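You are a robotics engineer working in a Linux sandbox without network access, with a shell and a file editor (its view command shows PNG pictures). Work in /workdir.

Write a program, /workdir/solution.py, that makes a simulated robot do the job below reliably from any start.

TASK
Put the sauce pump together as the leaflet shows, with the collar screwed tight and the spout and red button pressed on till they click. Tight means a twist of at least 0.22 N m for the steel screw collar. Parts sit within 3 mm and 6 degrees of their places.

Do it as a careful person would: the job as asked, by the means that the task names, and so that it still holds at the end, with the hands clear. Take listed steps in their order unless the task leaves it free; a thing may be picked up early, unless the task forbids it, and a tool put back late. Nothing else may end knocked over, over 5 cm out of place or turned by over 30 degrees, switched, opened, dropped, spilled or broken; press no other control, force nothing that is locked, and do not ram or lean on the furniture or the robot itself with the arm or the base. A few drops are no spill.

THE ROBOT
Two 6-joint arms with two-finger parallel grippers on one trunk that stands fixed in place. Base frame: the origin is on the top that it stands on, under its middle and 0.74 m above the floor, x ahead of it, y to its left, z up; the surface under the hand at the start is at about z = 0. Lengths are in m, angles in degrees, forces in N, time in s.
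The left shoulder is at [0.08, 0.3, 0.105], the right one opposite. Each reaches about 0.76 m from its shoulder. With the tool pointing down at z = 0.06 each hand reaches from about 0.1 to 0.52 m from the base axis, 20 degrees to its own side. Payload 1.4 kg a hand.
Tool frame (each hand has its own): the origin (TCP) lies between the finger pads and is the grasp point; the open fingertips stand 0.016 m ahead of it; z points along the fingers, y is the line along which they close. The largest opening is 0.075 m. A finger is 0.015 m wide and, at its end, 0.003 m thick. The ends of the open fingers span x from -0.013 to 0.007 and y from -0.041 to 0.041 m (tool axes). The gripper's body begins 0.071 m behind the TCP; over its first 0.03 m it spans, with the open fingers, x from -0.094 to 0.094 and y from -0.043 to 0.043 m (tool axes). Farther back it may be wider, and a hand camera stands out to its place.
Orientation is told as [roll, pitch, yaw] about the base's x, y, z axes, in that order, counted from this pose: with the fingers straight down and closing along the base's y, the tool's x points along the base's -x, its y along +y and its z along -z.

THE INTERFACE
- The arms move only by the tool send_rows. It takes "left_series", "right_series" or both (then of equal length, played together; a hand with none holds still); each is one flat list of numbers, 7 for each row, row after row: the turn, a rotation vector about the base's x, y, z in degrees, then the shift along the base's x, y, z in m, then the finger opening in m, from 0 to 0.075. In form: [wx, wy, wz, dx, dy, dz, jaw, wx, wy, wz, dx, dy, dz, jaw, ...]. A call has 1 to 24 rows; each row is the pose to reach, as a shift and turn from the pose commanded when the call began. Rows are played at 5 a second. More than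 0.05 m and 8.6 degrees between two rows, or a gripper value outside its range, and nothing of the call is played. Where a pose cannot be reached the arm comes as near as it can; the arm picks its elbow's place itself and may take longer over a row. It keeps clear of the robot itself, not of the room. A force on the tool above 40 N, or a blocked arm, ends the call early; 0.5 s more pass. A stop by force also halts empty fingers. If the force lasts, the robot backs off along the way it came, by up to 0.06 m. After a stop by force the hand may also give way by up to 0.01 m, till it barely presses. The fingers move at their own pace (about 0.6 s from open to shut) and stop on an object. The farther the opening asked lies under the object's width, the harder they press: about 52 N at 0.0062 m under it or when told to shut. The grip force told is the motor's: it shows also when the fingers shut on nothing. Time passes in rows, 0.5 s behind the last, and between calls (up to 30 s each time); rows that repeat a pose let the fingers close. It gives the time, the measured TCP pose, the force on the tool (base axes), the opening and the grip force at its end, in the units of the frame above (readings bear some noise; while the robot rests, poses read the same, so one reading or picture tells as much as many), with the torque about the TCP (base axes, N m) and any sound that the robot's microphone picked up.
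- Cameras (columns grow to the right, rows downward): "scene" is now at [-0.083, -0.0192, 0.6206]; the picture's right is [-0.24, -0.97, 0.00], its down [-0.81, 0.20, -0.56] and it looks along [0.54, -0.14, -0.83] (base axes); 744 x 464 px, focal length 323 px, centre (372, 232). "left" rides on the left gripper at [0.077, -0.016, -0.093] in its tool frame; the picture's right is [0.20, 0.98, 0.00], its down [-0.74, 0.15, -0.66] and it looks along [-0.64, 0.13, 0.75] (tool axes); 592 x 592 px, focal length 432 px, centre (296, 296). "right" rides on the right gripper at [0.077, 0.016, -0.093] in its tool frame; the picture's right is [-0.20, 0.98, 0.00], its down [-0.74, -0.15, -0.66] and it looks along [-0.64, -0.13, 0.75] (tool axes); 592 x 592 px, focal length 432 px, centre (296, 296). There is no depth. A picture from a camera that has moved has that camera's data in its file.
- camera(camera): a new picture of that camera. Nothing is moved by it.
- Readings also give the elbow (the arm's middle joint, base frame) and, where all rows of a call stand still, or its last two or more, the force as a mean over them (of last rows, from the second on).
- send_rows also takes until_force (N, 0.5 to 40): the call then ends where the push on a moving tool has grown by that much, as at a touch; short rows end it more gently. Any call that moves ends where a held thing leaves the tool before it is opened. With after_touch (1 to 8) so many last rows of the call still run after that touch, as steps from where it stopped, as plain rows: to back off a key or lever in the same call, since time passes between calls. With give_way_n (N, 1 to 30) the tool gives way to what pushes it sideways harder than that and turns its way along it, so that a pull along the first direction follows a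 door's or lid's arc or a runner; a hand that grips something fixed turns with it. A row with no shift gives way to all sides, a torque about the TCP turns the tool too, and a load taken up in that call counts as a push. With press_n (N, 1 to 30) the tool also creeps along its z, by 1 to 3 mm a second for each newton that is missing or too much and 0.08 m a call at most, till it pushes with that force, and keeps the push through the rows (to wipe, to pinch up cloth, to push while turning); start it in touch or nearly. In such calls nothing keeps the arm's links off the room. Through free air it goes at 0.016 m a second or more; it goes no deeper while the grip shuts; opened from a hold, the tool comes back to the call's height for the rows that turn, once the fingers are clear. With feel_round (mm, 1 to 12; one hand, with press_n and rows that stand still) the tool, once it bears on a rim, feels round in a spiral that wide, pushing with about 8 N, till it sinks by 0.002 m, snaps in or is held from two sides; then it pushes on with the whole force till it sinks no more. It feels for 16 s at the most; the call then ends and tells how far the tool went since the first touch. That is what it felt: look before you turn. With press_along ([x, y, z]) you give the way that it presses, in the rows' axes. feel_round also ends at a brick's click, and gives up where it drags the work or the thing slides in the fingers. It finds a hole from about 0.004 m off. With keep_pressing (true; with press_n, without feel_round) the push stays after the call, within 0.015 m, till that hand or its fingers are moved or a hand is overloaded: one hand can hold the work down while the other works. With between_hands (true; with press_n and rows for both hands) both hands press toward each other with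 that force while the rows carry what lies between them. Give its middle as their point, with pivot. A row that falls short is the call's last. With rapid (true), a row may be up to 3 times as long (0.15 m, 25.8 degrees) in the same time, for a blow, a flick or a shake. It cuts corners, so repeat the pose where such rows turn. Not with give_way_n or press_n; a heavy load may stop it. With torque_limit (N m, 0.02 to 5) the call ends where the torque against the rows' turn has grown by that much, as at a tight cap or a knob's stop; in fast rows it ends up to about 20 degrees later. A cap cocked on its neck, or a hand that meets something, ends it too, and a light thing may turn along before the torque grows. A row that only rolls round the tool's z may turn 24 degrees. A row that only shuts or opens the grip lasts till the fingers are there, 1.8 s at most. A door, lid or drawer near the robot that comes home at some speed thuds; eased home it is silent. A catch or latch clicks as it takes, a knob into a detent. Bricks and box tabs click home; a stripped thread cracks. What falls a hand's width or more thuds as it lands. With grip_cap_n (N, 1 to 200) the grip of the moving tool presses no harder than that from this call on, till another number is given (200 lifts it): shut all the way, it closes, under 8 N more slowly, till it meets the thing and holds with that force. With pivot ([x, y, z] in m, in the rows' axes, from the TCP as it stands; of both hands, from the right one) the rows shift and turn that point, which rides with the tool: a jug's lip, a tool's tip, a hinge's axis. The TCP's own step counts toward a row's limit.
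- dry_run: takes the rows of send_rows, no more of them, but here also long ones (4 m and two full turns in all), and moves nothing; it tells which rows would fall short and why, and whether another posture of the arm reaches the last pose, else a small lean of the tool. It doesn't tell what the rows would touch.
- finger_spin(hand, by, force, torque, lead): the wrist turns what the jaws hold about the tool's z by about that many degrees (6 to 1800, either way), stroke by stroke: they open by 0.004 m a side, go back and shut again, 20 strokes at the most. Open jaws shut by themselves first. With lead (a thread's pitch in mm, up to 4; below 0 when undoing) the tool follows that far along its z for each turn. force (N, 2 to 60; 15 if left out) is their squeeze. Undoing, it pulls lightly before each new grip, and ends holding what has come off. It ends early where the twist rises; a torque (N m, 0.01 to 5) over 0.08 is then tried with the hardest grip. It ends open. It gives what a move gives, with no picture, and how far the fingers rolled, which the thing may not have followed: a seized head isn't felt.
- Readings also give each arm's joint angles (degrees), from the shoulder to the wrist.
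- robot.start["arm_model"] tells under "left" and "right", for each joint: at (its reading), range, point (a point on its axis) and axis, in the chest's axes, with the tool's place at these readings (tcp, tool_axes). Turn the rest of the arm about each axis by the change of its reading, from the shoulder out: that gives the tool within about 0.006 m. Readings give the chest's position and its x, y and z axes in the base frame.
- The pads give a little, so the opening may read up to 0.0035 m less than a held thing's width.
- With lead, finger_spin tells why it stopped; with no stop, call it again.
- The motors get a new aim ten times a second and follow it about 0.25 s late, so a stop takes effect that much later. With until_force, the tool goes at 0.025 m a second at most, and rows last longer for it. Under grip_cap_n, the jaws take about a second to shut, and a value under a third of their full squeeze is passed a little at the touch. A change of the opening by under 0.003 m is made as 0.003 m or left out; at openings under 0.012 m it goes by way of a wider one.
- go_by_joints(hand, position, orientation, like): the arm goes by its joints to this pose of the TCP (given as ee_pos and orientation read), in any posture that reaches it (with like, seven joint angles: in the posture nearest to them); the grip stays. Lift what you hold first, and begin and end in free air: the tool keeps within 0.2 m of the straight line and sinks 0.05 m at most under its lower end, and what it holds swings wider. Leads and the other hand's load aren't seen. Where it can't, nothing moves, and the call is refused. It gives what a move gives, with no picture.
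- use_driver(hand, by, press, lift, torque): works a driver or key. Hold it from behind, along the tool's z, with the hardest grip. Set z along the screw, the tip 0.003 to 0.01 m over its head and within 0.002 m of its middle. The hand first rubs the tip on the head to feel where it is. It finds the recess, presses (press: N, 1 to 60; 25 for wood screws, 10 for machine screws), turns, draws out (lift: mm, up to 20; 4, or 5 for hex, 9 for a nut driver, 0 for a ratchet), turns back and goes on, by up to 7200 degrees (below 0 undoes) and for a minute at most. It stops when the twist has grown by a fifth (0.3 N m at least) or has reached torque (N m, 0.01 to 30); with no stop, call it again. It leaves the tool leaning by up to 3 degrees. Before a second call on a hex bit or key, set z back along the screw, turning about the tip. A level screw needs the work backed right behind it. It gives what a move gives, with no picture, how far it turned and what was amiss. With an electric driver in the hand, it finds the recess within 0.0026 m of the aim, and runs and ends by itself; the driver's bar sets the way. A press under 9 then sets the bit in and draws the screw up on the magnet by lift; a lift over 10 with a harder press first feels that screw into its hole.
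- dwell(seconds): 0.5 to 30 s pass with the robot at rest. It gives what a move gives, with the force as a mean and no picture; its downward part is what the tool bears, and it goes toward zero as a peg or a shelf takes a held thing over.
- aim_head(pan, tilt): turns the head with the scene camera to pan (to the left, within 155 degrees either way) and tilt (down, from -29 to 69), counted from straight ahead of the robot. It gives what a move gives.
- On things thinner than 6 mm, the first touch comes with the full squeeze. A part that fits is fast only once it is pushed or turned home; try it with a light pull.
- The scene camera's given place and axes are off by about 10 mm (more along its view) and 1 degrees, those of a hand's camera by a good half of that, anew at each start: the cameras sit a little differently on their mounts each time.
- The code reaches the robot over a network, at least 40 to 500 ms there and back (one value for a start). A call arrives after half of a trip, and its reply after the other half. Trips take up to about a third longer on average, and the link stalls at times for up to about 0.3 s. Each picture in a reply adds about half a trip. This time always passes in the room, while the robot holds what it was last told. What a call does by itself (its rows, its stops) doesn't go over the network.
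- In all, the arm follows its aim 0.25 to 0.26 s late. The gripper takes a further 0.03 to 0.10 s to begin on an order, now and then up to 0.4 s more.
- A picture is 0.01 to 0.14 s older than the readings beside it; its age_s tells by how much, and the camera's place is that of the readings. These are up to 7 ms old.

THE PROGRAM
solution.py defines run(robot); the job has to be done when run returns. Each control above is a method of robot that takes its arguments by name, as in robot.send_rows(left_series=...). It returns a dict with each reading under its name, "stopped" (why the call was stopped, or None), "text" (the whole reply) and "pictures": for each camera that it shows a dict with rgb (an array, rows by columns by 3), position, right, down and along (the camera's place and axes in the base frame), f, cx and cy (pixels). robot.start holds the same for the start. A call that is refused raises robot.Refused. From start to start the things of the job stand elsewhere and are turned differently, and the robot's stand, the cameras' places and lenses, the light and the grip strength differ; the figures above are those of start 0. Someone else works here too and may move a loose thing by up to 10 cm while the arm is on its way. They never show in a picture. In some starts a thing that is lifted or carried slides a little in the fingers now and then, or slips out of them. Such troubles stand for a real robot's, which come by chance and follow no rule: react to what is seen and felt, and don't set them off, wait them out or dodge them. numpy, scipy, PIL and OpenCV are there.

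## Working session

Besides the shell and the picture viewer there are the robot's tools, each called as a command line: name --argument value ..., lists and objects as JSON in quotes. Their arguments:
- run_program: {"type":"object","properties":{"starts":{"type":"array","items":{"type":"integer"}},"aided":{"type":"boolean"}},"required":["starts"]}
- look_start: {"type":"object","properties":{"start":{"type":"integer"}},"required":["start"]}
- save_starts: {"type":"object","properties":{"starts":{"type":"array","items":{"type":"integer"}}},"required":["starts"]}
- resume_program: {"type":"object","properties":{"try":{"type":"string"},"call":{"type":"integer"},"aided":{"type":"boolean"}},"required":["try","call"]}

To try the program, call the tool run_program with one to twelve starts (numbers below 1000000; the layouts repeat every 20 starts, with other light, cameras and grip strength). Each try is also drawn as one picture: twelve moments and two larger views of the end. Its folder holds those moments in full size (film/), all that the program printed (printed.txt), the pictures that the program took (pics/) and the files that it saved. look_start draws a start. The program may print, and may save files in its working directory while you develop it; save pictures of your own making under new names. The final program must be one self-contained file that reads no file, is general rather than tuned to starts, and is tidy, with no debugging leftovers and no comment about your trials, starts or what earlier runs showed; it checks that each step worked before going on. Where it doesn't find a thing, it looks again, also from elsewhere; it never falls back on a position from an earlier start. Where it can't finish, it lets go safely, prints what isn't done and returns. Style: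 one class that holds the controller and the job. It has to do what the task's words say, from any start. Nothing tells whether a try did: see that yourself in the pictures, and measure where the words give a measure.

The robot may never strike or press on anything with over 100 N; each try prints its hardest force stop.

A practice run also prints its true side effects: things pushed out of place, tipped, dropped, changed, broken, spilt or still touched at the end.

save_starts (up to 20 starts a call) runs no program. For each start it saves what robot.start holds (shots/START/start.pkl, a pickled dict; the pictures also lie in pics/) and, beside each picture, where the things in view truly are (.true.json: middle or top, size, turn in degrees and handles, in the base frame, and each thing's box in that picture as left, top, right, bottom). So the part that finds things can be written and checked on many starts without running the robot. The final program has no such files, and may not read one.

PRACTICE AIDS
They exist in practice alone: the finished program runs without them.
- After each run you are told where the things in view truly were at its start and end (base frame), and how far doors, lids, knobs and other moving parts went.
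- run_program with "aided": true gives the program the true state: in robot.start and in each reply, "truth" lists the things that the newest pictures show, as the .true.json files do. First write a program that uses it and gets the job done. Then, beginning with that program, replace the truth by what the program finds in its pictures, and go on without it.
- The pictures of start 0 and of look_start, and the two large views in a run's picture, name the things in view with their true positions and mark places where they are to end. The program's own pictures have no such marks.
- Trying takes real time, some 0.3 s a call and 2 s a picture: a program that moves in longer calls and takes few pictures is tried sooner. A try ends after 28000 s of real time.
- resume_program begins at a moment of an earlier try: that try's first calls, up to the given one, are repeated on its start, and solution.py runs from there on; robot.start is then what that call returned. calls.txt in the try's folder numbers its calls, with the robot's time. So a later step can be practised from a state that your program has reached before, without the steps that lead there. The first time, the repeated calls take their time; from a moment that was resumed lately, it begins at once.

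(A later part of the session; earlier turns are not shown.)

```bash
cd /workdir && cat src/b_vision.py
```

```text
# ------------------------------------------------------------------------------------------- pictures

def told_pose(picture):
    axes = np.array([picture["right"], picture["down"], picture["along"]]).T
    return pose(picture["position"], Rotation.from_matrix(axes).as_matrix())


def new_view(camera, picture):
    """A picture ready for use. Its cover holds the depth at which the robot's arms hide the room."""
    rgb = np.asarray(picture["rgb"], np.float32)
    return SimpleNamespace(camera=camera, rgb=rgb, told=told_pose(picture), focal=picture["f"], layers={},
                           centre=np.array([picture["cx"], picture["cy"]]) - 0.5,
                           cover=np.full(rgb.shape[:2], 9, np.float32))


def layer(make):
    """Keep what a function makes of a view with that view."""
    def kept(view, *arguments):
        if (make, arguments) not in view.layers:
            view.layers[make, arguments] = make(view, *arguments)
        return view.layers[make, arguments]
    return kept


def blur(image, sigma):
    return cv2.GaussianBlur(image, (0, 0), sigma)


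def disc(radius):
    return cv2.getStructuringElement(cv2.MORPH_ELLIPSE, (2 * int(radius) + 1,) * 2)


def ramp(value, low, high):
    return np.clip((value - low) / (high - low), 0, 1)


def rounded(value):
    """The nearest power of the root of two, so that like sizes share their tables."""
    return 2 ** (np.round(2 * np.log2(value)) / 2)


def slopes(image):
    return [np.atleast_3d(cv2.Sobel(image, cv2.CV_32F, *order)) / 8 for order in ((1, 0), (0, 1))]


def sample(image, spots):
    flat = spots.astype(np.float32).reshape(-1, spots.shape[-2], 2)
    values = cv2.remap(image, flat, None, cv2.INTER_LINEAR, borderMode=cv2.BORDER_REPLICATE)
    return values.reshape(spots.shape[:-1] + values.shape[2:])


def pixels(view, points):
    """Where points, given in the camera's frame, show in the picture."""
    return view.centre + view.focal * points[..., :2] / np.maximum(points[..., 2:], 0.001)


def in_sight(view, points):
    spots = pixels(view, points)
    inside = ((spots > 4) & (spots < 2 * view.centre - 4)).all(-1) & (points[..., 2] > 0.02)
    spots = np.where(inside[..., None], np.round(spots), 0).astype(int)
    return inside & (points[..., 2] < view.cover[spots[..., 1], spots[..., 0]])


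def zoom(view, frame):
    """Pixels for each mm at a thing, given in the camera's frame."""
    return rounded(view.focal / max(norm(frame[:3, 3]), 0.08) / 1000)


@layer
def tone(view):
    return blur(16 * np.sqrt(view.rgb + 4), 0.7)


@layer
def coils(view, scale):
    """Near 1 where strong edges lie close together, as on the spring."""
    busy = ramp(np.hypot(*slopes(tone(view))).mean(2), 3, 10)
    busy = cv2.morphologyEx(busy, cv2.MORPH_CLOSE, disc(1 + 2.5 * scale))
    return cv2.morphologyEx(busy, cv2.MORPH_OPEN, disc(1 + 6 * scale))


@layer
def edge_image(view, spring, scale):
    return blur(coils(view, scale), 0.5 + scale)[..., None] * np.float32(100 + 100 * scale) if spring else tone(view)


@layer
def grain(view, spring, scale, sigma):
    """The edges' direction as cosine and sine of the double angle, fading where there is no clear edge."""
    across, down = slopes(blur(edge_image(view, spring, scale), sigma / 2))
    field = np.stack([(across ** 2 - down ** 2).sum(2), 2 * (across * down).sum(2)], 2)
    field /= (across ** 2 + down ** 2).sum(2, keepdims=True) + np.float32(40 / max(sigma, 1))
    return blur(field, sigma)


@layer
def colours(view):
    """How well each pixel suits each of the things' colours, from 0 to 1."""
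    red, green, blue = cv2.split(blur(view.rgb, 0.6))
    top = np.maximum(np.maximum(red, green), blue)
    out = {"red": ramp((red - np.maximum(green, blue)) / (red + 20), 0.15, 0.35),
           "green": ramp((green - (red + blue) / 2) / (green + 20), 0.07, 0.14),
           "blue": ramp((blue - red) / (blue + 20), 0.27, 0.45),
           "black": ramp(top / np.percentile(top, 70), 0.56, 0.4)}
    out["pale"] = 1 - np.maximum.reduce(list(out.values()))
    out["steel"] = 1 - np.maximum(np.maximum(out["red"], out["blue"]), (out["black"] + out["green"]) / 2)
    return {name: image.astype(np.float32) for name, image in out.items()}


COLOUR = {"board": "green", "leaflet": "pale", "jar": "steel", "lid": "black", "barrel": "pale", "rest": "pale",
          "ball": "steel", "spring": "steel", "piston": "blue", "collar": "steel", "spout": "black", "button": "red"}


@layer
def suits(view, name, scale):
    return colours(view)[COLOUR[name]] * (coils(view, scale) if name == "spring" else 1)


def cover_hull(view, points, margin):
    """Note that the convex body round these points, given in the camera's frame, hides what is behind it."""
    if points[:, 2].min() > 0.005:
        hull = cv2.convexHull(np.clip(pixels(view, points), -9000, 9000).round().astype(np.int32))
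        mask = cv2.fillConvexPoly(np.zeros(view.cover.shape, np.uint8), hull, 1)
        cv2.polylines(mask, [hull], True, 1, 1 + 2 * int(margin))
        view.cover[(mask > 0) & (view.cover > points[:, 2].mean())] = points[:, 2].mean()


def cover_beads(view, centres, radii):
    for centre, spot, radius in zip(centres, pixels(view, centres), radii):
        if centre[2] > radius + 0.02 and np.abs(spot).max() < 3000:
            mask = np.zeros(view.cover.shape, np.uint8)
            cv2.circle(mask, spot.round().astype(int), int(2 + view.focal * radius / centre[2]), 1, -1)
            view.cover[(mask > 0) & (view.cover > centre[2])] = centre[2]


# ------------------------------------------------------------------------------------------- outlines

def hidden(name, eye, points):
    """Which points the thing hides from the eye, all given in the thing's frame."""
    out = np.zeros(len(points), bool)
    for piece in SHAPES[name] if name != "ball" else ():
        start = within(piece, points)
        ray = within(piece, eye) - start + 1e-9
        low = np.array([-piece.a - piece.radius, -piece.b - piece.radius, piece.low]) + 0.0003
        high = np.array([piece.a + piece.radius, piece.b + piece.radius, piece.high]) - 0.0003
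        ends = np.array([low - start, high - start]) / ray
        enter, leave = np.maximum(ends.min(0).max(1), 0), np.minimum(ends.max(0).min(1), 1)
        hit = np.flatnonzero(leave > enter)
        if len(hit):
            inside = start[hit, :2] + np.linspace(enter[hit], leave[hit], 9)[..., None] * ray[hit, :2]
            out[hit] |= (norm(np.maximum(np.abs(inside) - (piece.a, piece.b), 0), axis=2) < piece.radius - 0.0003).any(0)
    return out


def outline(name, eye, step):
    """Points on the edges and contours of a thing that an eye sees, and the directions of the lines there."""
    if name == "ball":
        round_about = rim(0.008, 0, 0, step)[1]
        ray = unit(eye - middle(name))
        axes = np.array([unit(np.cross(ray, Z)), np.cross(ray, unit(np.cross(ray, Z)))])
        return middle(name) + 0.008 * round_about @ axes, np.cross(ray, round_about @ axes)
    points, lines = [], []
    for piece in SHAPES[name]:
        here, along = [], []
        rims = [(piece.radius, piece.high), (piece.bore, piece.high), (piece.radius, piece.low)]
        for radius, height in rims[:3 if piece.high - piece.low > 0.0015 else 2]:
            if radius:
                ring, normals = rim(radius, piece.a, piece.b, step)
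                here.append(at_height(ring, height))
                along.append(at_height(normals[:, ::-1] * (-1, 1), 0))
        heights = np.linspace(piece.low, piece.high, 2 * int((piece.high - piece.low) / step) + 1)[1::2]
        for corner, side in product(set(product((piece.a, -piece.a), (piece.b, -piece.b))), (1, -1)):
            ray = within(piece, eye)[:2] - corner
            angle = np.arctan2(ray[1], ray[0]) + side * np.arccos(min(piece.radius / norm(ray), 1))
            normal = np.array([np.cos(angle), np.sin(angle)])
            if (normal * corner >= 0).all():
                here.append(np.c_[np.tile(corner + piece.radius * normal, (len(heights), 1)), heights])
                along.append(np.tile(Z, (len(heights), 1)))
        points.append(without(piece, np.vstack(here)))
        lines.append(without(piece, np.vstack(along)) - without(piece, np.zeros(3)))
    points, lines = np.vstack(points), np.vstack(lines)
    shown = ~hidden(name, eye, points)
    if name == "spring":  # only its silhouette counts
        facing = (points - middle(name)) * (eye - points)
        shown &= (facing[:, :2].sum(1) < 1e-6) | (facing[:, 2] < 0)
    return points[shown], lines[shown]


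def unhidden(view, seen, name, points):
    """Which points of a thing show, with all things' poses given in the camera's frame."""
    points = carry(seen[name], points)
    shown, ray = in_sight(view, points), unit(carry(seen[name], middle(name)))
    for other, frame in seen.items():
        near = norm(np.cross(carry(frame, middle(other)), ray)) < size(other) + 1.5 * size(name)
        if near and other not in (name, "board"):
            back = inv(frame)
            shown &= ~hidden(other, back[:3, 3], carry(back, points))
    return shown


def traced(view, seen, name):
    """A thing's visible outline: the points in its own frame, their pixels, and the normals in the picture."""
    frame = seen[name]
    spacing = (2.5 if view.camera == "scene" else 4) * (3 if name in ("board", "leaflet") else 1)
    points, lines = outline(name, inv(frame)[:3, 3], spacing / zoom(view, frame) / 1000)
    shown = unhidden(view, seen, name, points)
    points, lines = points[shown], lines[shown]
    spots = pixels(view, carry(frame, points))
    along = unit(pixels(view, carry(frame, points + lines * 1e-4)) - spots)
    return points, spots, along[:, ::-1] * (1, -1)


def agreement(field, spots, normals):
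    """How well the picture's edges run along an outline at each of its points, from -1 to 1."""
    doubled = np.c_[normals[:, 0] ** 2 - normals[:, 1] ** 2, 2 * normals[:, 0] * normals[:, 1]]
    return (sample(field, spots) * doubled).sum(-1)


def nearest_edges(image, spots, normals, reach):
    """For each outline point, the offset along its normal to the best edge within reach, and its strength."""
    steps = np.arange(-reach - 2, reach + 3)
    across = spots[:, None] + steps[:, None] * normals[:, None]
    profile = sum(np.atleast_3d(sample(image, across + side * normals[:, None, ::-1] * (1, -1))) for side in (-1.5, 0, 1.5))
    slope = norm(profile[:, 2:] - profile[:, :-2], axis=2) / 6
    before, here, after = slope[:, :-2], slope[:, 1:-1], slope[:, 2:]
    peak = (here >= before) & (here > after)
    offset = steps[2:-2] + peak * (before - after) / np.minimum(before - 2 * here + after, -1e-6) / 2
    best = np.arange(len(spots)), (peak * here / (here + 8) * np.exp(-1.4 * (offset / reach) ** 2)).argmax(1)
    return offset[best], (here * peak)[best]


def misfit_colour(view, seen, name, frames):
    """The share of a thing's visible surface that has the wrong colour, for each pose in the camera's frame."""
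    points = core(name)
    points = points[unhidden(view, seen, name, points)]
    if not len(points):
        return 0
    return 1 - sample(suits(view, name, zoom(view, seen[name])), pixels(view, carry(frames, points))).mean(-1)


def evidence(view, seen, name, frames, blurred_by):
    """How much speaks for a thing standing at each of several nearby poses, given in the camera's frame."""
    points, _, normals = traced(view, seen, name)
    if len(points) < 6:
        return np.zeros(len(frames))
    scale = zoom(view, seen[name])
    field = grain(view, name == "spring", scale if name == "spring" else 0, rounded(max(blurred_by * scale, 0.8)))
    fit = agreement(field, pixels(view, carry(frames, points)), normals).mean(-1)
    par = 0.2 if COLOUR[name] in ("pale", "steel", "green") else -0.05
    return len(points) * (fit - par - 0.7 * misfit_colour(view, seen, name, frames))


def support(view, seen, name):
    """The share of a thing's visible outline that lies on edges of the picture, and the number of its points."""
    _, spots, normals = traced(view, seen, name)
    if len(spots) < 6:
        return 0, 0
    scale = zoom(view, seen[name])
    source = (True, scale) if name == "spring" else (False, 0)
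    slack = 1 + scale * (1 if name == "spring" else 0.25)
    offset, strength = nearest_edges(edge_image(view, *source), spots, normals, int(slack + 1.5))
    along = agreement(grain(view, *source, 1), spots + offset[:, None] * normals, normals)
    share = (ramp(np.abs(offset), slack + 0.5, slack - 0.5) * ramp(strength, 1, 3) * ramp(along, 0, 0.2)).mean()
    return share * (1 - ramp(misfit_colour(view, seen, name, seen[name]), 0.25, 0.9)), len(spots)


def adjust(layout, spreads, names, reaches, start):
    """Fit unknowns of the given spreads so that the named things' outlines fall on the pictures' edges.

    layout turns stacks of trial values, keyed like spreads, into views with the things' poses in their cameras' frames.
    """
    spread = np.concatenate(list(spreads.values()))
    cuts = np.cumsum([len(values) for values in spreads.values()])[:-1]
    state = np.concatenate([start.get(key, 0 * values) for key, values in spreads.items()]) / np.maximum(spread, 1e-9)
    probes = np.eye(len(spread) + 1)[:, 1:] / 1000
    for reach in reaches:
        rows = [np.zeros((0, len(spread) + 2))]
        for view, stacks in layout(dict(zip(spreads, np.split((state + probes) * spread, cuts, 1)))):
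            stacks = {name: np.broadcast_to(frames, (len(probes), 4, 4)) for name, frames in stacks.items()}
            seen = {name: frames[0] for name, frames in stacks.items()}
            for name in names:
                points, spots, normals = traced(view, seen, name)
                if len(points):
                    image = edge_image(view, name == "spring", zoom(view, seen[name]) if name == "spring" else 0)
                    near = max(2, reach // 2) if view.camera == "scene" else reach
                    moved = ((pixels(view, carry(stacks[name][1:], points)) - spots) * normals).sum(-1).T * 1000
                    offset, strength = nearest_edges(image, spots, normals, near)
                    scatter = max(near / 4, 0.6) * (3 if name == "spring" else 1)
                    rows.append(np.c_[moved / scatter, offset / scatter, strength])
        rows, change = np.vstack(rows), np.zeros(len(spread))
        slope, offset, strength = rows[:, :-2], rows[:, -2], rows[:, -1]
        for softness in (4, 2, 1.5, 1.5, 1.5):
            weight = strength / (strength + 6) / (1 + ((offset - slope @ change) / softness) ** 2) ** 2 / 3
            change = np.linalg.solve(slope.T @ (slope * weight[:, None]) + np.eye(len(spread)), slope.T @ (weight * offset) - state)
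        state += change
    return dict(zip(spreads, np.split(state * spread, cuts)))


def finger_misfit(view, mount, opening, spots):
    """The distance in pixels from these spots to the fingers' outline, as a camera on this mount sees it."""
    gaps = []
    for finger in pixels(view, carry(inv(mount), finger_corners(opening)[:, :-1].reshape(-1, 3))).reshape(2, -1, 4, 2):
        for corners in np.concatenate([finger[:-1], finger[1:]], 1):
            hull = corners[cv2.convexHull(corners.astype(np.float32), returnPoints=False)[:, 0]]
            normals = unit(np.roll(hull, -1, 0) - hull)[:, ::-1] * (1, -1)
            gaps.append((spots @ normals.T - (normals * hull).sum(1)).max(1))
    return np.min(gaps, 0)


def find_mount(view, told, opening):
    """Where a hand camera truly sits on its tool, from the outline of the dark fingers on a light ground."""
    light = blur(view.rgb.max(2), 0.6)
    level = cv2.threshold(light.astype(np.uint8), 0, 1, cv2.THRESH_OTSU)[0]
    labels = cv2.connectedComponents(cv2.morphologyEx(np.uint8(light < level), cv2.MORPH_OPEN, disc(2)))[1]
    fingers = np.isin(labels, labels[-150:-30]) & (labels > 0)
    spots = np.vstack(cv2.findContours(np.uint8(fingers), cv2.RETR_LIST, cv2.CHAIN_APPROX_NONE)[0])[::3, 0].astype(float)
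    spots = spots[((spots > (5, 120)) & (spots < 2 * view.centre - (5, 120))).all(1)]
    normals = unit(sample(np.dstack(slopes(light)), spots))
    offset, strength = nearest_edges(light, spots, normals, 3)
    spots = (spots + offset[:, None] * normals)[strength > 8]
    spread, state = np.array([0.005] * 3 + [0.4] * 3), np.zeros(6)
    for scatter in (30, 15, 8, 4, 2, 1):
        def residuals(trial):
            gap = finger_misfit(view, nudged(told, trial * spread), opening, spots) / scatter
            return np.r_[0.6 * gap / np.sqrt(1 + gap ** 2), trial]
        state = least_squares(residuals, state, max_nfev=8).x
    return nudged(told, state * spread), np.mean(np.abs(residuals(state)[:-6]) < 0.4)


def on_level(view, eye, spots, height):
    """Where the rays through these pixels meet a level plane."""
    rays = at_height((spots - view.centre) / view.focal, 1) @ eye[:3, :3].T
    return eye[:3, 3] + rays * ((height - eye[2, 3]) / rays[:, 2:])


def square(step, count):
    """Level shifts of up to so many steps each way."""
    steps = step * np.arange(-count, count + 1)
    return at_height(np.array(list(product(steps, steps))), 0)


def attitudes(name, board, place, fineness):
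    """The ways in which a thing may rest near a place: upright, lying, or tipped over the board's edge."""
    upright = spin(Z, np.arange(0, PERIOD.get(name, 1), fineness))
    depth, outward = board_edge(board, place)
    floors = {BOARD_TOP * (depth + slack > 0) for slack in (-0.015, 0.015)}
    turns = [(turn, floor) for turn in upright for floor in floors]
    if name in SLENDER:
        lying = spin(Z, np.arange(0, 360, fineness)) @ spin(Y, {"barrel": 87.7, "spring": 90, "piston": 95.3}[name])
        turns += [(turn, floor) for turn in lying for floor in floors]
    if -size(name) - 0.02 < depth < 0.02:
        tips = {"jar": (9,), "lid": (9,), "spout": (16,), "collar": (21,), "button": (30,)}.get(name, (30, 42, 54, 66))
        turns += [(spin(np.cross(Z, outward), tip) @ turn, 0) for turn in upright for tip in tips if name not in ("ball", "rest")]
    return [laid(name, pose(turn=turn), floor) for turn, floor in turns]


def can_rest(name, frame, things):
    """Whether a thing could stay in this pose: borne by the board or the table, and inside nothing else."""
    points = carry(frame, np.vstack(skin(name)))
    depth = board_edge(things["board"], carry(frame, middle(name)))[0]
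    sunk = (floor_under(things["board"], points, 0.005) - points[:, 2]).max() + SHAPES[name][0].low
    borne = depth > -0.012 if lowest(name, frame) > BOARD_TOP / 2 else depth < 0.004 and sunk < 0.005
    clear = min(norm((points - arm_foot(hand))[:, :2], axis=1).min() for hand in SIDE) > 0.055
    return borne and clear and all(distance(other, carry(inv(things[other]), points)).min() > -0.008
                                   for other in things if other not in (name, "board"))


def unexplained(view, seen):
    """Which pixels show neither the arms, nor a known thing, nor the board's green edge."""
    mask, green = np.uint8(view.cover < 1), cv2.dilate(np.uint8(colours(view)["green"] > 0.5), disc(2))
    for name, frame in seen.items():
        for points in skin(name):
            points = carry(frame, points)
            if (points[:, 2] > 0.02).any():
                spots = np.clip(pixels(view, points), -9000, 9000).round().astype(np.int32)
                if name == "board":
                    for ring in np.split(spots, 2):
                        mask |= cv2.polylines(0 * green, [cv2.convexHull(ring)], True, 1, 3) & green
                else:
                    cv2.fillConvexPoly(mask, cv2.convexHull(spots), 1)
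    return cv2.dilate(mask, disc(3)) == 0
```

```bash
cd /workdir && cat src/d_see.py
```

```text
    # ---- seeing

    def look(self, camera):
        view = new_view(camera, self.robot.camera(camera=camera)["pictures"][camera])
        view.joints = {hand: self.joints(hand) for hand in SIDE}
        view.openings = {hand: self.reading[hand + "_width"] for hand in SIDE}
        view.play = np.zeros(6)
        view.n = getattr(self.robot, 'n', 0)  # dev
        self.cover(view)
        return view

    def eye(self, view, steps):
        """The true pose of a view's camera, with trial steps of the calibration and of this view alone."""
        still = np.zeros(6)
        if view.camera == "scene":
            return view.told @ nudged(self.mount["scene"], steps.get("scene", still))
        tool = self.arm(view.camera, view.joints[view.camera], steps.get(view.camera, 0))[0]
        return nudged(tool, view.play + steps.get(id(view), still)) @ self.mount[view.camera]

    def cover(self, view):
        """Mark where the arms are in the way."""
        view.cover[:] = 9
        back = inv(self.eye(view, {}))
        for hand in SIDE:
            tool, places = self.arm(hand, view.joints[hand])
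            for finger in carry(back @ tool, finger_corners(view.openings[hand]).reshape(-1, 3)).reshape(2, -1, 4, 3):
                for corners in np.concatenate([finger[:-1], finger[1:]], 1):
                    cover_hull(view, corners, 3 if hand == view.camera else 4)
            if hand == view.camera:
                view.cover[-100:] = 0
            else:
                for frame, beads_here in ((tool, body_beads(hand)), (np.eye(4), link_beads(places))):
                    cover_beads(view, carry(back @ frame, beads_here[:, :3]), np.minimum(beads_here[:, 3] + 0.003, 0.043))

    def moved(self, steps):
        """The things' poses after these steps. What is loose stays on its ground, what is built goes with the pump."""
        frames = dict(self.things)
        for name in frames.keys() & steps.keys():
            frames[name] = nudged(frames[name], steps[name], middle(name))
            if name not in self.built:
                frames[name] = laid(name, frames[name], lowest(name, self.things[name]))
        if "pump" in steps:
            shift = nudged(self.things["jar"], steps["pump"], NECK) @ inv(self.things["jar"])
            frames.update({name: shift @ frames[name] for name in self.built})
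        return frames

    def regripped(self, steps):
        """The held part's pose in the tool frame after these steps."""
        return nudged(self.load.grip, steps.get(self.load.name, np.zeros(6)), inv(self.load.grip)[:3, 3])

    def seen(self, view, steps=None):
        """The poses of all things in the frame of a view's camera."""
        steps = steps or {}
        frames = self.moved(steps)
        if self.load:
            hand = self.load.hand
            frames[self.load.name] = self.arm(hand, view.joints[hand], steps.get(hand, 0))[0] @ self.regripped(steps)
        back = inv(self.eye(view, steps))
        return {name: back @ frame for name, frame in frames.items()}

    def freedom(self, name, shift=0.01):
        """How far a thing's pose may be off, in place and turn."""
        if self.load and name == self.load.name:
            return np.array([0.004, 0.001, 0.004, 1.5, 4, 1.5])
        if name in self.built:
            return np.array([0.0003, 0.0003, 0.0005, 0.3, 0.3, 0.3]) * (name != "jar")
        tip = 10 * (2 < slant(self.things[name]) < 80)
        return np.array([shift, shift, 0, tip, tip, 10])

    def estimate(self, views, names, reaches, more, start):
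        """The steps that fit the named things, and any more unknowns, to the views."""
        spreads = {**{name: self.freedom(name) for name in names}, **more}
        return adjust(lambda trial: [(view, self.seen(view, trial)) for view in views], spreads, names, reaches, start)

    def fit(self, views, names, reaches, more=None, starts=({},)):
        """Fit from each of the starts, and take over the result that the views bear out best."""
        results = [self.estimate(views, names, reaches, more or {}, start) for start in starts]
        steps = max(results, key=lambda result: self.shows(views, names, result)[0] if len(results) > 1 else 0)
        self.things = self.moved(steps)
        self.mount["scene"] = nudged(self.mount["scene"], steps.get("scene", np.zeros(6)))
        self.trim = {hand: self.trim[hand] + steps.get(hand, 0) for hand in SIDE}
        if self.load:
            self.load.grip = self.regripped(steps)
        for view in views:
            view.play = view.play + steps.get(id(view), 0)

    def shows(self, views, names, steps=None):
        """The share of these things' outlines that the views bear out, and the number of points looked at."""
        shares, counts = np.array([support(view, self.seen(view, steps), name) for view in views for name in names]).T
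        return shares @ counts / max(counts.sum(), 1), counts.sum()

    def likely_places(self, name, view, count):
        """Where on and round the board a view has unexplained edges with a thing's colour."""
        places = np.array(list(product(np.arange(-0.25, 0.25, 0.005), np.arange(-0.5, 0.5, 0.005), [BOARD_TOP])))
        places = carry(self.things["board"], places) + middle(name)
        points = carry(inv(self.eye(view, {})), places)
        shown = in_sight(view, points) & (places[:, 0] > 0.08) & (np.abs(places[:, 1]) < 0.56)
        if shown.any():
            scale = zoom(view, pose(np.median(points[shown], 0)))
            free = unexplained(view, self.seen(view)) + np.float32(0.15)
            busy = ramp(norm(np.dstack(slopes(tone(view) - blur(tone(view), 4))), axis=2), 3, 9)
            cue = blur(busy * free, 4 * scale) * suits(view, name, scale) * free
            width = {"jar": 35, "lid": 25, "barrel": 14}.get(name, 9)
            score = sample(blur(cue, width * scale), pixels(view, points)[None])[0] * shown
            for _ in range(count):
                if score.max() > 0.02:
                    yield places[score.argmax()]
                    score *= norm(places - places[score.argmax()], axis=1) > 0.025 + size(name) / 3

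    def guesses(self, name, view, near):
        """Poses in which a thing may rest, near a place or wherever a view suggests, the likeliest first."""
        step = 0.0015 + 0.043 * size(name)
        shifts, best = pose(square(step, 12 if name in ("barrel", "piston") else 8)), {}
        seen, eye = self.seen(view), self.eye(view, {})
        count = {"collar": 16, "jar": 3, "lid": 3, "button": 3}.get(name, 7)
        for index, place in enumerate(self.likely_places(name, view, count) if near is None else [near]):
            for attitude in attitudes(name, self.things["board"], place, np.degrees(2 * step / size(name))):
                centre, ray = carry(attitude, middle(name)), place - eye[:3, 3]
                base = pose(place + ray * (centre - place)[2] / ray[2] - centre) @ attitude
                score = evidence(view, {**seen, name: inv(eye) @ base}, name, inv(eye) @ shifts @ base, 640 * step)
                kind = index, lowest(name, attitude) > 0.006, slant(attitude) // 12, slant(attitude) > 80 and bearing(attitude[:3, 2]) // 120
                if score.max() > best.get(kind, (-np.inf,))[0]:
                    best[kind] = score.max(), shifts[score.argmax()] @ base
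        ranked = sorted(best.values(), key=lambda guess: -guess[0])
        return (frame for _, frame in ranked if can_rest(name, frame, self.things)
                and not any(same_place(name, frame, wrong, 3) for wrong in self.refuted.get(name, ())))

    def find(self, name, views, near=None):
        """Search the first view for a thing and check the guesses in all views. Tells whether it was found."""
        self.things.pop(name, None)
        results = []
        for guess in islice(self.guesses(name, views[0], near), 8):
            self.things[name] = guess
            self.fit(views, [name], (12, 8, 4, 3))
            share, count = self.shows(views, [name])
            frame = self.things.pop(name)
            if can_rest(name, frame, self.things):
                results.append((count * (share - 0.35) * (1.1 if slant(frame) < 1 else 1), share, frame))
        weight, share, frame = max(results, key=lambda result: result[0], default=(0, 0, None))
        self.note = (round(weight), round(float(share), 2))  # dev
        self.say('find', name, self.note)  # dev
        if share > 0.45 and weight > 6:
            self.things[name] = frame
        return name in self.things

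    def read_label(self, views):
        """Turn the jar's pose round if its label is on the other side. Tells how clear that is."""
        patch = np.array(list(product(np.linspace(-0.03, 0.03, 9), [-0.0505], np.linspace(0.05, 0.07, 5))))
        vote = 0
        for view, side in product(views, (1, -1)):
            seen, points = self.seen(view), patch * (1, side, 1)
            facing = max(-side * unit(inv(seen["jar"])[:3, 3] - points[22])[1] - 0.1, 0)
            red = sample(colours(view)["red"], pixels(view, carry(seen["jar"], points))[None])[0]
            vote += side * facing * ((red - 0.2) * unhidden(view, seen, "jar", points)).mean()
        if vote < 0:
            self.things["jar"] = self.things["jar"] @ turned(Z, 180)
        return abs(vote)

    def find_board(self, view):
        """The board, whose known size also corrects the scene camera, and the leaflet behind it."""
        green = cv2.morphologyEx(np.uint8(colours(view)["green"] > 0.5), cv2.MORPH_OPEN, disc(2))
        _, labels, stats, _ = cv2.connectedComponentsWithStats(green)
        areas = stats[:, cv2.CC_STAT_AREA] * (np.arange(len(stats)) > 0)
        spots = np.argwhere(np.isin(labels, np.flatnonzero(areas > max(areas.max() / 10, 500))))[:, ::-1]
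        if not len(spots):
            return False
        centre, _, angle = cv2.minAreaRect(on_level(view, view.told, spots, BOARD_TOP)[:, :2].astype(np.float32))
        self.things["board"] = pose((*centre, 0), spin(Z, wrapped(angle, 90)))
        self.fit([view], ["board"], (20, 12, 6, 4), {"scene": SCENE_SPREAD})
        seen, back, trials = self.seen(view), inv(self.eye(view, {})), []
        for side, yaw in product((-0.2, 0, 0.2), range(-12, 13, 3)):
            base = pose(self.things["board"][:3, 3] + (0.18, side, 0), spin(Z, yaw))
            frames = pose(square(0.006, 17)) @ base
            score = evidence(view, {**seen, "leaflet": back @ base}, "leaflet", back @ frames, 4)
            trials.append((score.max(), frames[score.argmax()]))
        self.things["leaflet"] = max(trials, key=lambda trial: trial[0])[1]
        self.fit([view], ["board", "leaflet"], (10, 6, 4), {"scene": SCENE_SPREAD})
        return self.shows([view], ["board"])[0] > 0.4

    def search(self, views, names, spreads, blurred_by, count=500):
        """Search at random, ever more finely, for the steps under which the views show the named things."""
        spread = np.concatenate(list(spreads.values()))
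        cuts = np.cumsum([len(values) for values in spreads.values()])[:-1]
        best = np.zeros((1, len(spread)))
        for width, softness in ((1, 1), (0.5, 0.75), (0.3, 0.55), (0.15, 0.35), (0.08, 0.2)):
            trials = np.vstack([best, self.chance.choice(best, count) + width * self.chance.normal(size=(count, len(spread)))])
            steps, score = dict(zip(spreads, np.split(trials * spread, cuts, 1))), -(trials ** 2).sum(1) / 4
            for view in views:
                stacks = {name: np.broadcast_to(frames, (len(trials), 4, 4)) for name, frames in self.seen(view, steps).items()}
                seen = {name: frames[0] for name, frames in stacks.items()}
                score += sum(evidence(view, seen, name, stacks[name], softness * blurred_by) * (1 + 2 * (name in LANDMARKS))
                             for name in names)
            best = trials[np.argsort(-score)[:15]]
        return dict(zip(spreads, np.split(best[0] * spread, cuts)))

    def rough_trim(self, views):
        """Search for an arm's joint offsets: steps under which its views show the known things, or None."""
        hand, names = views[0].camera, list(self.things)
        spread = ARM_SPREAD + np.r_[1, np.zeros(5), 0.01, 0.01, 0]
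        spreads = {hand: spread} | dict.fromkeys(names, np.zeros(6)) | {id(view): PLAY_SPREAD for view in views}
        for _ in range(4):
            steps = self.estimate(views, names, (16, 12, 8, 5, 4), spreads, self.search(views, names, {hand: spread}, 14, 1500))
            self.note += [round(min(self.shows([view], names, steps)[0] for view in views), 2)]  # dev
            if min(self.shows([view], names, steps)[0] for view in views) > 0.4:
                return {key: step for key, step in steps.items() if key not in names}
        return None

    def register(self, view):
        """Correct what is known of a hand's pose, for the posture that it has now, by the things in its view."""
        names, spreads = [name for name in self.things if name != "spring"], {view.camera: DRIFT_SPREAD}
        things, starts = self.things, ({}, self.search([view], names, spreads, 6))
        self.fit([view], names, (10, 7, 5, 3), {name: self.freedom(name) / 10 for name in names} | spreads, starts)
        self.things = things

    def review(self, views):
        """Find anew what the views don't show in its known place; the first is searched. Tells whether a thing moved."""
        before = dict(self.things)
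        if self.built and self.missed(views[0], self.built):
            wide = {"pump": PUMP_SPREAD * (18, 18, 0, 0, 0, 10)}
            starts = {}, *(self.search(views[:1], self.built, wide, 20, 2000) for _ in range(3))
            self.fit(views, self.built, (12, 8, 5, 3), wide, starts)
        for name in FINDING_ORDER:
            if name in before and name not in self.built and self.missed(views[0], [name]) and not self.find(name, views):
                self.things[name] = before[name]
        if "ball" in self.things.keys() - set(self.built) and norm((before["ball"] - before["rest"])[:2, 3]) < 0.008:
            self.things["ball"] = self.things["rest"] @ inv(before["rest"]) @ before["ball"]
        return not all(same_place(name, before[name], self.things[name]) for name in before)

    def missed(self, view, names):
        """Whether a view should show these things, and doesn't."""
        slack = {view.camera: SCENE_SPREAD / 20} if view.camera == "scene" else {}
        share, count = self.shows([view], names, self.estimate([view], names, (4, 4), slack, {}))
        return count > 12 and share < 0.35

    def calibrate(self, scene, views):
        """Fit both arms' joint offsets, the scene camera and the known things to all these views at once."""
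        start = {}
        self.note = []  # dev
        for hand in SIDE:
            start.update(self.rough_trim([view for view in views if view.camera == hand]) or {})
            if hand not in start:
                return False
        spreads = {name: self.freedom(name, 0.05) for name in self.things} | {id(view): PLAY_SPREAD for view in views}
        spreads |= {"scene": SCENE_SPREAD, "left": ARM_SPREAD, "right": ARM_SPREAD}
        self.fit([scene, *views], list(self.things), (8, 6, 4, 3, 3), spreads, [start])
        self.calibrated = dict(self.trim)
        for view in (scene, *views):
            self.cover(view)
        return True
```

```bash
cd /workdir && cat src/f_job.py exp/lib.py dev.py build.py mk.sh ed.py t_plan.py
```

```text
    # ---- skills

    def travel(self, hand, goal):
        """Bring the tool to a pose through free air."""
        self.trim[hand] = self.calibrated[hand]
        stops = self.route(hand, goal)
        if stops is None: self.goal = goal; self.mark('noway')  # dev
        if stops is None or self.play(hand, stops):
            raise RuntimeError(f"the {hand} hand finds no free way")

    def park(self, *hands):
        """Bring these hands out of the way, in whichever order is free."""
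        away = [hand for hand in hands if norm((self.tool(hand) - stance(hand, *PARKED))[:3, 3]) > 0.02]
        for hand in sorted(away, key=lambda hand: self.route(hand, stance(hand, *PARKED)) is None):
            self.travel(hand, stance(hand, *PARKED))

    def grip(self, hand, opening, **options):
        """Open or shut the fingers where they are. Tells how far apart they end."""
        self.opening[hand] = opening
        self.act("send_rows", **{hand + "_series": [0, 0, 0, 0, 0, 0, opening] * 2}, **options)
        return self.reading[hand + "_width"]

    def survey(self):
        """Lift the arms out of the way, calibrate them and find the things."""
        for hand in SIDE:
            place = self.tool(hand)[:3, 3]
            rising = pose(place + np.linspace(0.02, 0.11, 5)[:, None] * Z, tool_turn(0, [1, 4, 10, 16, 22]))
            self.play(hand, np.minimum(self.solve(hand, rising), JOINT_HIGH - 2))
            self.play(hand, [self.solve(hand, stance(hand, *PARKED))])
        self.act("aim_head", pan=0, tilt=55)
        views = []
        for hand in SIDE:
            self.mount[hand] = find_mount(self.look(hand), self.told_mount[hand], self.reading[hand + "_width"])[0]
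            for numbers in SURVEY:
                self.play(hand, [self.solve(hand, stance(hand, *numbers))])
                views.append(self.look(hand))
            self.play(hand, [self.solve(hand, stance(hand, *PARKED))])
        scene = self.look("scene")
        if not (self.find_board(scene) and self.find("lid", [scene]) and self.find("jar", [scene]) and self.calibrate(scene, views)):
            raise RuntimeError("the work place isn't as expected")
        for name in FINDING_ORDER:
            self.find(name, [scene, *views])
        for name in FINDING_ORDER:
            if name not in self.things and not any(self.find(name, [view, scene]) for view in views):
                self.seek(name)
        self.things["ball"] = pose(0.01 * Z) @ self.things["rest"]
        self.read_label([scene, *views])
        self.built = ["jar"]
        self.snap([scene, views[0], views[3]], 'survey')  # dev

    def seek(self, name):
        """Look for a thing from one place after another. Tells whether it was found."""
        self.park(*SIDE)
        scene = self.look("scene")
        if self.find(name, [scene]):
            return True
        for hand in SIDE:
            for numbers in (*LOOKOUTS, *SURVEY):
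                if self.route(hand, stance(hand, *numbers)) is not None:
                    self.travel(hand, stance(hand, *numbers))
                    view = self.look(hand)
                    self.register(view)
                    if self.find(name, [view, scene]):
                        return True
            self.park(hand)
        self.refuted.pop(name, None)
        return False

    def confirm(self, name, hand):
        """Measure a part's pose with the hand close to it. Tells whether the part and all else are as planned for."""
        view, scene, planned = self.look(hand), self.look("scene"), self.things[name]
        if self.review([scene]):
            return False
        self.register(view)
        starts = {}, self.search([view], [name], {name: self.freedom(name) / 3}, 3)
        self.fit([view], [name], (8, 5, 3, 3), {hand: DRIFT_SPREAD / 4}, starts)
        fitted = self.things[name]
        self.say('seen', round(self.shows([view], [name])[0], 2), (fitted - planned)[:3, 3] * 1000, (self.trim[hand] - self.calibrated[hand]) * np.r_[[1] * 6, [1000] * 3])  # dev
        self.snap([view], 'take_' + name)  # dev
        if self.shows([view], [name])[0] < 0.6:
            if not self.find(name, [view, scene], carry(planned, middle(name))):
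                self.refuted.setdefault(name, []).append(planned)
                self.find(name, [scene, view])
            if name not in self.things or not same_place(name, fitted, self.things[name]):
                return False
            self.things[name] = fitted
        return same_place(name, planned, fitted, 2.5)

    def take(self, name):
        """Pick a part up in a way that lets it be seated."""
        for _ in range(5):
            if name not in self.things and not self.seek(name):
                raise RuntimeError(f"the {name} can't be found")
            merit, hand, hold = self.grasps(name, self.things[name])
            self.say('take', name, hand, round(merit, 2), 'lean', round(180 - slant(hold)))  # dev
            self.park(OTHER[hand])
            self.opening[hand] = gape(name)
            self.travel(hand, self.things[name] @ hold @ BACK_OFF)
            if self.confirm(name, hand):
                break
        else:
            raise RuntimeError(f"the {name} doesn't show clearly")
        goal = self.things[name] @ hold
        self.glide(hand, goal @ pose(-0.008 * Z), 0.015)
        self.settle(hand, goal, within=0.0012)
        width = self.grip(hand, 0)
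        self.tell(hand, 'shut')  # dev
        if abs(width + 0.0015 - PARTS[name].width) > 0.004:
            raise RuntimeError(f"the {hand} hand missed the {name}")
        grip = inv(self.tool(hand)) @ self.things.pop(name)
        grip[1, 3] -= carry(grip, PARTS[name].pinch * Z)[1]
        self.load = SimpleNamespace(hand=hand, name=name, width=width, grip=grip)
        self.glide(hand, LIFT @ self.tool(hand), 0.012)

    def watch(self, hand, spot, other):
        """Have the idle hand look at a spot from the side, clear of the other arm at these joint readings."""
        azimuth, lean, far = np.array(list(product(np.arange(-120, 130, 10), (30, 40, 50), (0.24, 0.27, 0.3, 0.34)))).T
        turns = tool_turn(azimuth, lean)
        tools = pose(spot, turns) @ pose(-carry(self.mount[hand], far[:, None] * unit((0, -0.25, 1))))
        across = np.abs(np.sin(np.radians(azimuth - bearing(self.arm(OTHER[hand], other[0])[0][:3, 2]))))
        ease = np.minimum.reduce([self.ease(hand, tools @ pose(0.015 * Z), OPEN, other=joints) for joints in other])
        merit = ease * (0.3 + across) * (0.6 - far) * (1 - np.abs(lean - 40) / 200)
        self.opening[hand] = OPEN
        for best in np.argsort(-merit)[:min(20, np.count_nonzero(merit))]:
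            if self.route(hand, tools[best]) is not None:
                self.say('watch', hand, np.round(ease[best], 2), azimuth[best], lean[best], far[best], across[best].round(2))  # dev
                return self.travel(hand, tools[best])

    def aim(self, height, shift=np.zeros(3), tip=np.zeros(3)):
        """The tool pose that holds the part over its base, with its foot at this height on the jar."""
        hand, name, jar = self.load.hand, self.load.name, self.things["jar"]
        base, held = inv(jar) @ self.things[PARTS[name].base], inv(jar) @ self.tool(hand) @ self.load.grip
        mouth = carry(base, 2 * middle(PARTS[name].base))
        yaw = bearing(held[:3, 0])
        yaw -= wrapped(yaw, PERIOD[name]) if name in PERIOD else 0
        return jar @ pose((*mouth[:2], height) + shift, turn_of(tip) @ spin(Z, yaw)) @ inv(self.load.grip)

    def bring(self):
        """Carry the held part over the pump and steer it there by both hands' cameras."""
        hand, name, part = self.load.hand, self.load.name, PARTS[self.load.name]
        seats, hold = self.seats(name), inv(self.load.grip)
        tools = seats @ pose((part.entry + 0.02) * Z) @ hold
        roll = np.nan_to_num(np.abs(self.solve(hand, tools)[:, 4:]).sum(-1))
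        best = (self.seat_ease(hand, name, seats, hold) * (1 - roll / 500)).argmax()
        self.travel(hand, tools[best])
        low = seats[best] @ pose(release_height(name) * Z) @ hold
        self.watch(OTHER[hand], carry(self.things["jar"], (part.entry + 0.01) * Z), self.solve(hand, np.array([tools[best], low])))
        self.steer(0.007)

    def sight(self, views, first):
        """Fit the held part, the pump and both hands' poses to a picture from each hand."""
        name = self.load.name
        if first:
            for view in views:
                self.register(view)
            starts = {}, *(self.search(views, [name], {name: self.freedom(name)}, 3) for _ in range(2))
            self.fit(views, [name], (10, 7, 5, 3), {}, starts)
        spreads = dict.fromkeys(SIDE, DRIFT_SPREAD / 2) | dict.fromkeys(LANDMARKS, PLAY_SPREAD) | {"pump": PUMP_SPREAD}
        self.fit(views, [name, *self.built, *LANDMARKS], (6, 4, 3, 3, 2), spreads)

    def steer(self, gap, rounds=3):
        hand, name, part = self.load.hand, self.load.name, PARTS[self.load.name]
        for count in range(rounds):
            views = [self.look(hand), self.look(OTHER[hand])]
            before = self.load.grip, self.things['jar'], self.tool(hand)  # dev
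            self.sight(views, count == 0)
            goal = self.aim(part.entry + gap)
            miss = (goal @ self.load.grip - self.tool(hand) @ self.load.grip)[:3, 3]
            self.say('steer', 'miss', miss * 1000, vector_of(goal @ inv(self.tool(hand))), 'grip', (self.load.grip - before[0])[:3, 3] * 1000, vector_of(self.load.grip @ inv(before[0])), 'jar', (self.things['jar'] - before[1])[:2, 3] * 1000, 'tool', (self.tool(hand) - before[2])[:3, 3] * 1000, np.array([[100 * self.shows([v], [n])[0] for v in views] for n in (name, part.base)]).ravel().astype(int))  # dev
            self.snap(views, 'steer_' + name)  # dev
            if norm(miss[:2]) < 0.0007 and abs(miss[2]) < 0.003:
                break
            self.settle(hand, goal, self.load.grip[:3, 3])
def take(b,name):
    b.park(*SIDE)
    for k in range(3):
        try: b.take(name); b.bring(); return
        except RuntimeError as e:
            b.say('TROUBLE',e)
            if b.load: raise
            for h in SIDE:
                if b.opening[h]<0.01: b.grip(h,0.05)
                b.park(h)
            b.things.pop(name,None)
def let_go(b,height=None):
    hand,name=b.load.hand,b.load.name
    F=b.tool(hand)@b.load.grip; b.load=None
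    b.grip(hand,gape(name)); F[2,3]=b.things['jar'][2,3]+(height or PARTS[name].seat)
    b.things[name]=F; b.built.append(name)
    b.glide(hand,pose(0.025*Z)@b.tool(hand)@pose(-0.03*Z),0.012)
def truth(b,*names):
    for t in b.robot.truth or []:
        if t['name'].split()[-1] in names: b.say('TRUE',t['name'].split()[-1],t['centre'],'yaw',t['yaw'],'tilt',t['tilt'],t['foot_top_z'])
def rel(b): return (inv(b.things['jar'])@b.tool(b.load.hand)@b.load.grip)[:3,3]*1000
def relT(b):
    F=inv(b.things['jar'])@b.tool(b.load.hand)@b.load.grip
    return F[:3,3]*1000, F[:2,2]*57.3
def insert(b,tip=None,shift=0.0025):
    h,name=b.load.hand,b.load.name; part=PARTS[name]
    d=unit((inv(b.things['jar'])@b.tool(h))[:3,2]*(-1,-1,0))
    if name=='lid': d=np.sign(d)*(1,1,0)
    tip=tip or {'lid':4}.get(name,7); R={'lid':0.07}.get(name,0.015)
    T=unit(np.cross(Z,d))*tip; s=d*shift; e=part.entry
    b.say('d',d)
    b.settle(h,b.aim(e+0.002+R*np.sin(np.radians(tip)),-s,T),b.load.grip[:3,3]); b.say('over',*relT(b))
    W=[b.aim(e-0.003,-s,T),b.aim(e-0.005,s,T),b.aim(e-0.007,s,T*0),b.aim(e-0.01,s*0,T*0)]
    P=b.load.grip[:3,3]
    b.press(h,b.line(h,[b.tool(h),*W],0.002),P); b.tell(h,'dip'); b.say(*relT(b))
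    if release_height(name)<e-0.012:
        b.press(h,b.line(h,[W[-1],b.aim(release_height(name))],0.005),P); b.tell(h,'deep'); b.say(*relT(b))
def check(b,h,name):
    V=[b.look(h),b.look(OTHER[h])]; b.snap(V,'after_'+name); truth(b,*b.built[-2:]); b.mark(name+'_on')
def pics(b,tag): b.snap([b.look('left'),b.look('right')],tag)
def about(b,centre,T,angles): return pose(centre,spin(Z,np.asarray(angles,float)))@pose(-centre)@T
from devlog import Logged
import pickle, os
np.set_printoptions(suppress=True,precision=1,linewidth=200,legacy='1.25')
def _say(self,*a):
    if isinstance(self.robot,Logged):
        with open('dev.txt','a') as f: print(f"[{self.robot.n} {self.reading['t']:.0f}s]",*a,file=f)
    elif os.environ.get('SAY'): print(*a)
def _state(self): return {k:v for k,v in self.__dict__.items() if k not in('robot','reading','views','note')}
def _mark(self,tag):
    if isinstance(self.robot,Logged):
        pickle.dump(_state(self),open(f'st_{tag}.pkl','wb')); self.say('MARK',tag)
def _draw(b,view,names=None,sc=2,steps=None,cover=False):
    im=view.rgb[:,:,::-1].astype(np.uint8).copy()
    if cover: im[view.cover<5]=im[view.cover<5]//2+np.uint8([60,0,0])
    im=cv2.resize(im,None,fx=sc,fy=sc,interpolation=cv2.INTER_CUBIC); seen=b.seen(view,steps)
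    for n in names or seen:
        for u in traced(view,seen,n)[1]: cv2.circle(im,tuple(np.round(((u+.5)*sc-.5)*16).astype(int)),int(16*.45*max(1,sc/2)),(255,0,255),-1,cv2.LINE_AA,4)
    return im
def _snap(self,views,tag,names=None):
    if isinstance(self.robot,Logged):
        cv2.imwrite(f'd_{self.robot.n:03d}_{tag}.jpg',np.hstack([cv2.resize(_draw(self,v,names,sc=1),(592,592)) if v.camera=='scene' else _draw(self,v,names,sc=1) for v in views]))
        pickle.dump((_state(self),[{k:w for k,w in v.__dict__.items() if k not in('rgb','layers','cover')} for v in views]),open(f'd_{self.robot.n:03d}_{tag}.pkl','wb'))
def _resume(robot,path,n):
    b=PumpBuilder.__new__(PumpBuilder); b.__dict__.update(pickle.load(open(path,'rb'))); b.robot=Logged(robot); b.__dict__.setdefault('heading',dict.fromkeys(SIDE,np.zeros(6))); b.reading=robot.start; b.robot.n=n; return b
def _tell(self,hand,tag=''):
    r=self.reading; rest=' '.join(dict.fromkeys(l for l in r['text'].split('\n') if not l.startswith(('left_','right_','t:','chest','head','left joints','right joints'))))
    self.say(tag,'tcp',self.tool(hand)[:3,3]*1000,'F',np.array(r.get(hand+'_mean force',r[hand+'_contact_force'])),'T',np.array(r[hand+'_wrist_torque'])*100,'w %.1f g %.0f'%(r[hand+'_width']*1000,r[hand+'_grasp_force']),'|',rest[:300])
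PumpBuilder.say=_say; PumpBuilder.mark=_mark; PumpBuilder.snap=_snap; PumpBuilder.tell=_tell
import sys,glob,re
src=''.join(open(f).read() for f in sorted(glob.glob('/workdir/src/[a-z]_*.py')))
open('/workdir/core.py','w').write(src+'\n'+open('/workdir/dev.py').read())
if len(sys.argv)>1:
    src+='\n\nimport sys; sys.path.insert(0,"/workdir")\n'+open('/workdir/dev.py').read()+'\n'+(open(sys.argv[2]).read() if len(sys.argv)>2 else '')
else:
    src=''.join(l for l in src.splitlines(True) if not l.rstrip().endswith('# dev'))
open('/workdir/solution.py','w').write(src)
cat /workdir/exp/lib.py - > /workdir/exp/cur.py && cd /workdir && python3 build.py dev exp/cur.py
def sub(f,a,b):
    import glob
    f=glob.glob(f'/workdir/src/{f}_*.py')[0] if len(f)==1 else f
    s=open(f).read(); assert s.count(a)==1,(f,a,s.count(a)); open(f,'w').write(s.replace(a,b))
def meth(f,name,new):
    """replace a method or function"""
    import glob,re
    f=glob.glob(f'/workdir/src/{f}_*.py')[0] if len(f)==1 else f
    s=open(f).read(); m=re.search(r'^( *)def '+name+r'\(',s,re.M); ind=m.group(1)
    e=re.search(r'\n\n+(?='+(ind+r'\S|\S' if ind else r'\S')+')',s[m.start():]); end=m.start()+e.start() if e else len(s.rstrip('\n'))
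    open(f,'w').write(s[:m.start()]+new.strip('\n')+s[end:] if new else s[:m.start()]+s[end:].lstrip('\n'))
from t_find import *
def two(i):
    b,V,th=setup(i); b.things=pickle.load(open(f'v/things{i}.pkl','rb')); t=time.time(); b.calibrated=dict(b.trim)
    if 'rest' in b.things: b.things['ball']=pose(Z*.010)@b.things['rest']
    o=f"{i}"
    for n in PARTS:
        j=b.things['jar']
        if n=='jar' and slant(j)<2 and board_edge(b.things['board'],j[:3,3])[0]>0.032 and norm(j[:2,3]-WORK_PLACE)<0.16: b.built=['jar']; continue
        if n in b.things:
            for k in range(3):
                try: p=b.plan(n)
                except RuntimeError as e: o+=f' {n} NONE'; break
                o+=f" {n[:3] if not k else '>'} {p.hand[0]}{p.merit*100:.0f}/{180-slant(p.hold):.0f}"
                if p.stopover is None: break
                b.things[n]=p.stopover; o+=f"{(p.stopover[:2,3]*100).astype(int)}{'L' if slant(p.stopover)>1 else ''}"
                if n=='jar': break
        b.things[n]=b.things['jar']@pose(Z*PARTS[n].seat); b.built.append(n)
    return o+f' {time.time()-t:.0f}s'
if __name__=='__main__':
  with Pool(2) as p:
    for s in p.imap(two,list(map(int,sys.argv[1:])) or range(20)): print(s,flush=True)
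```

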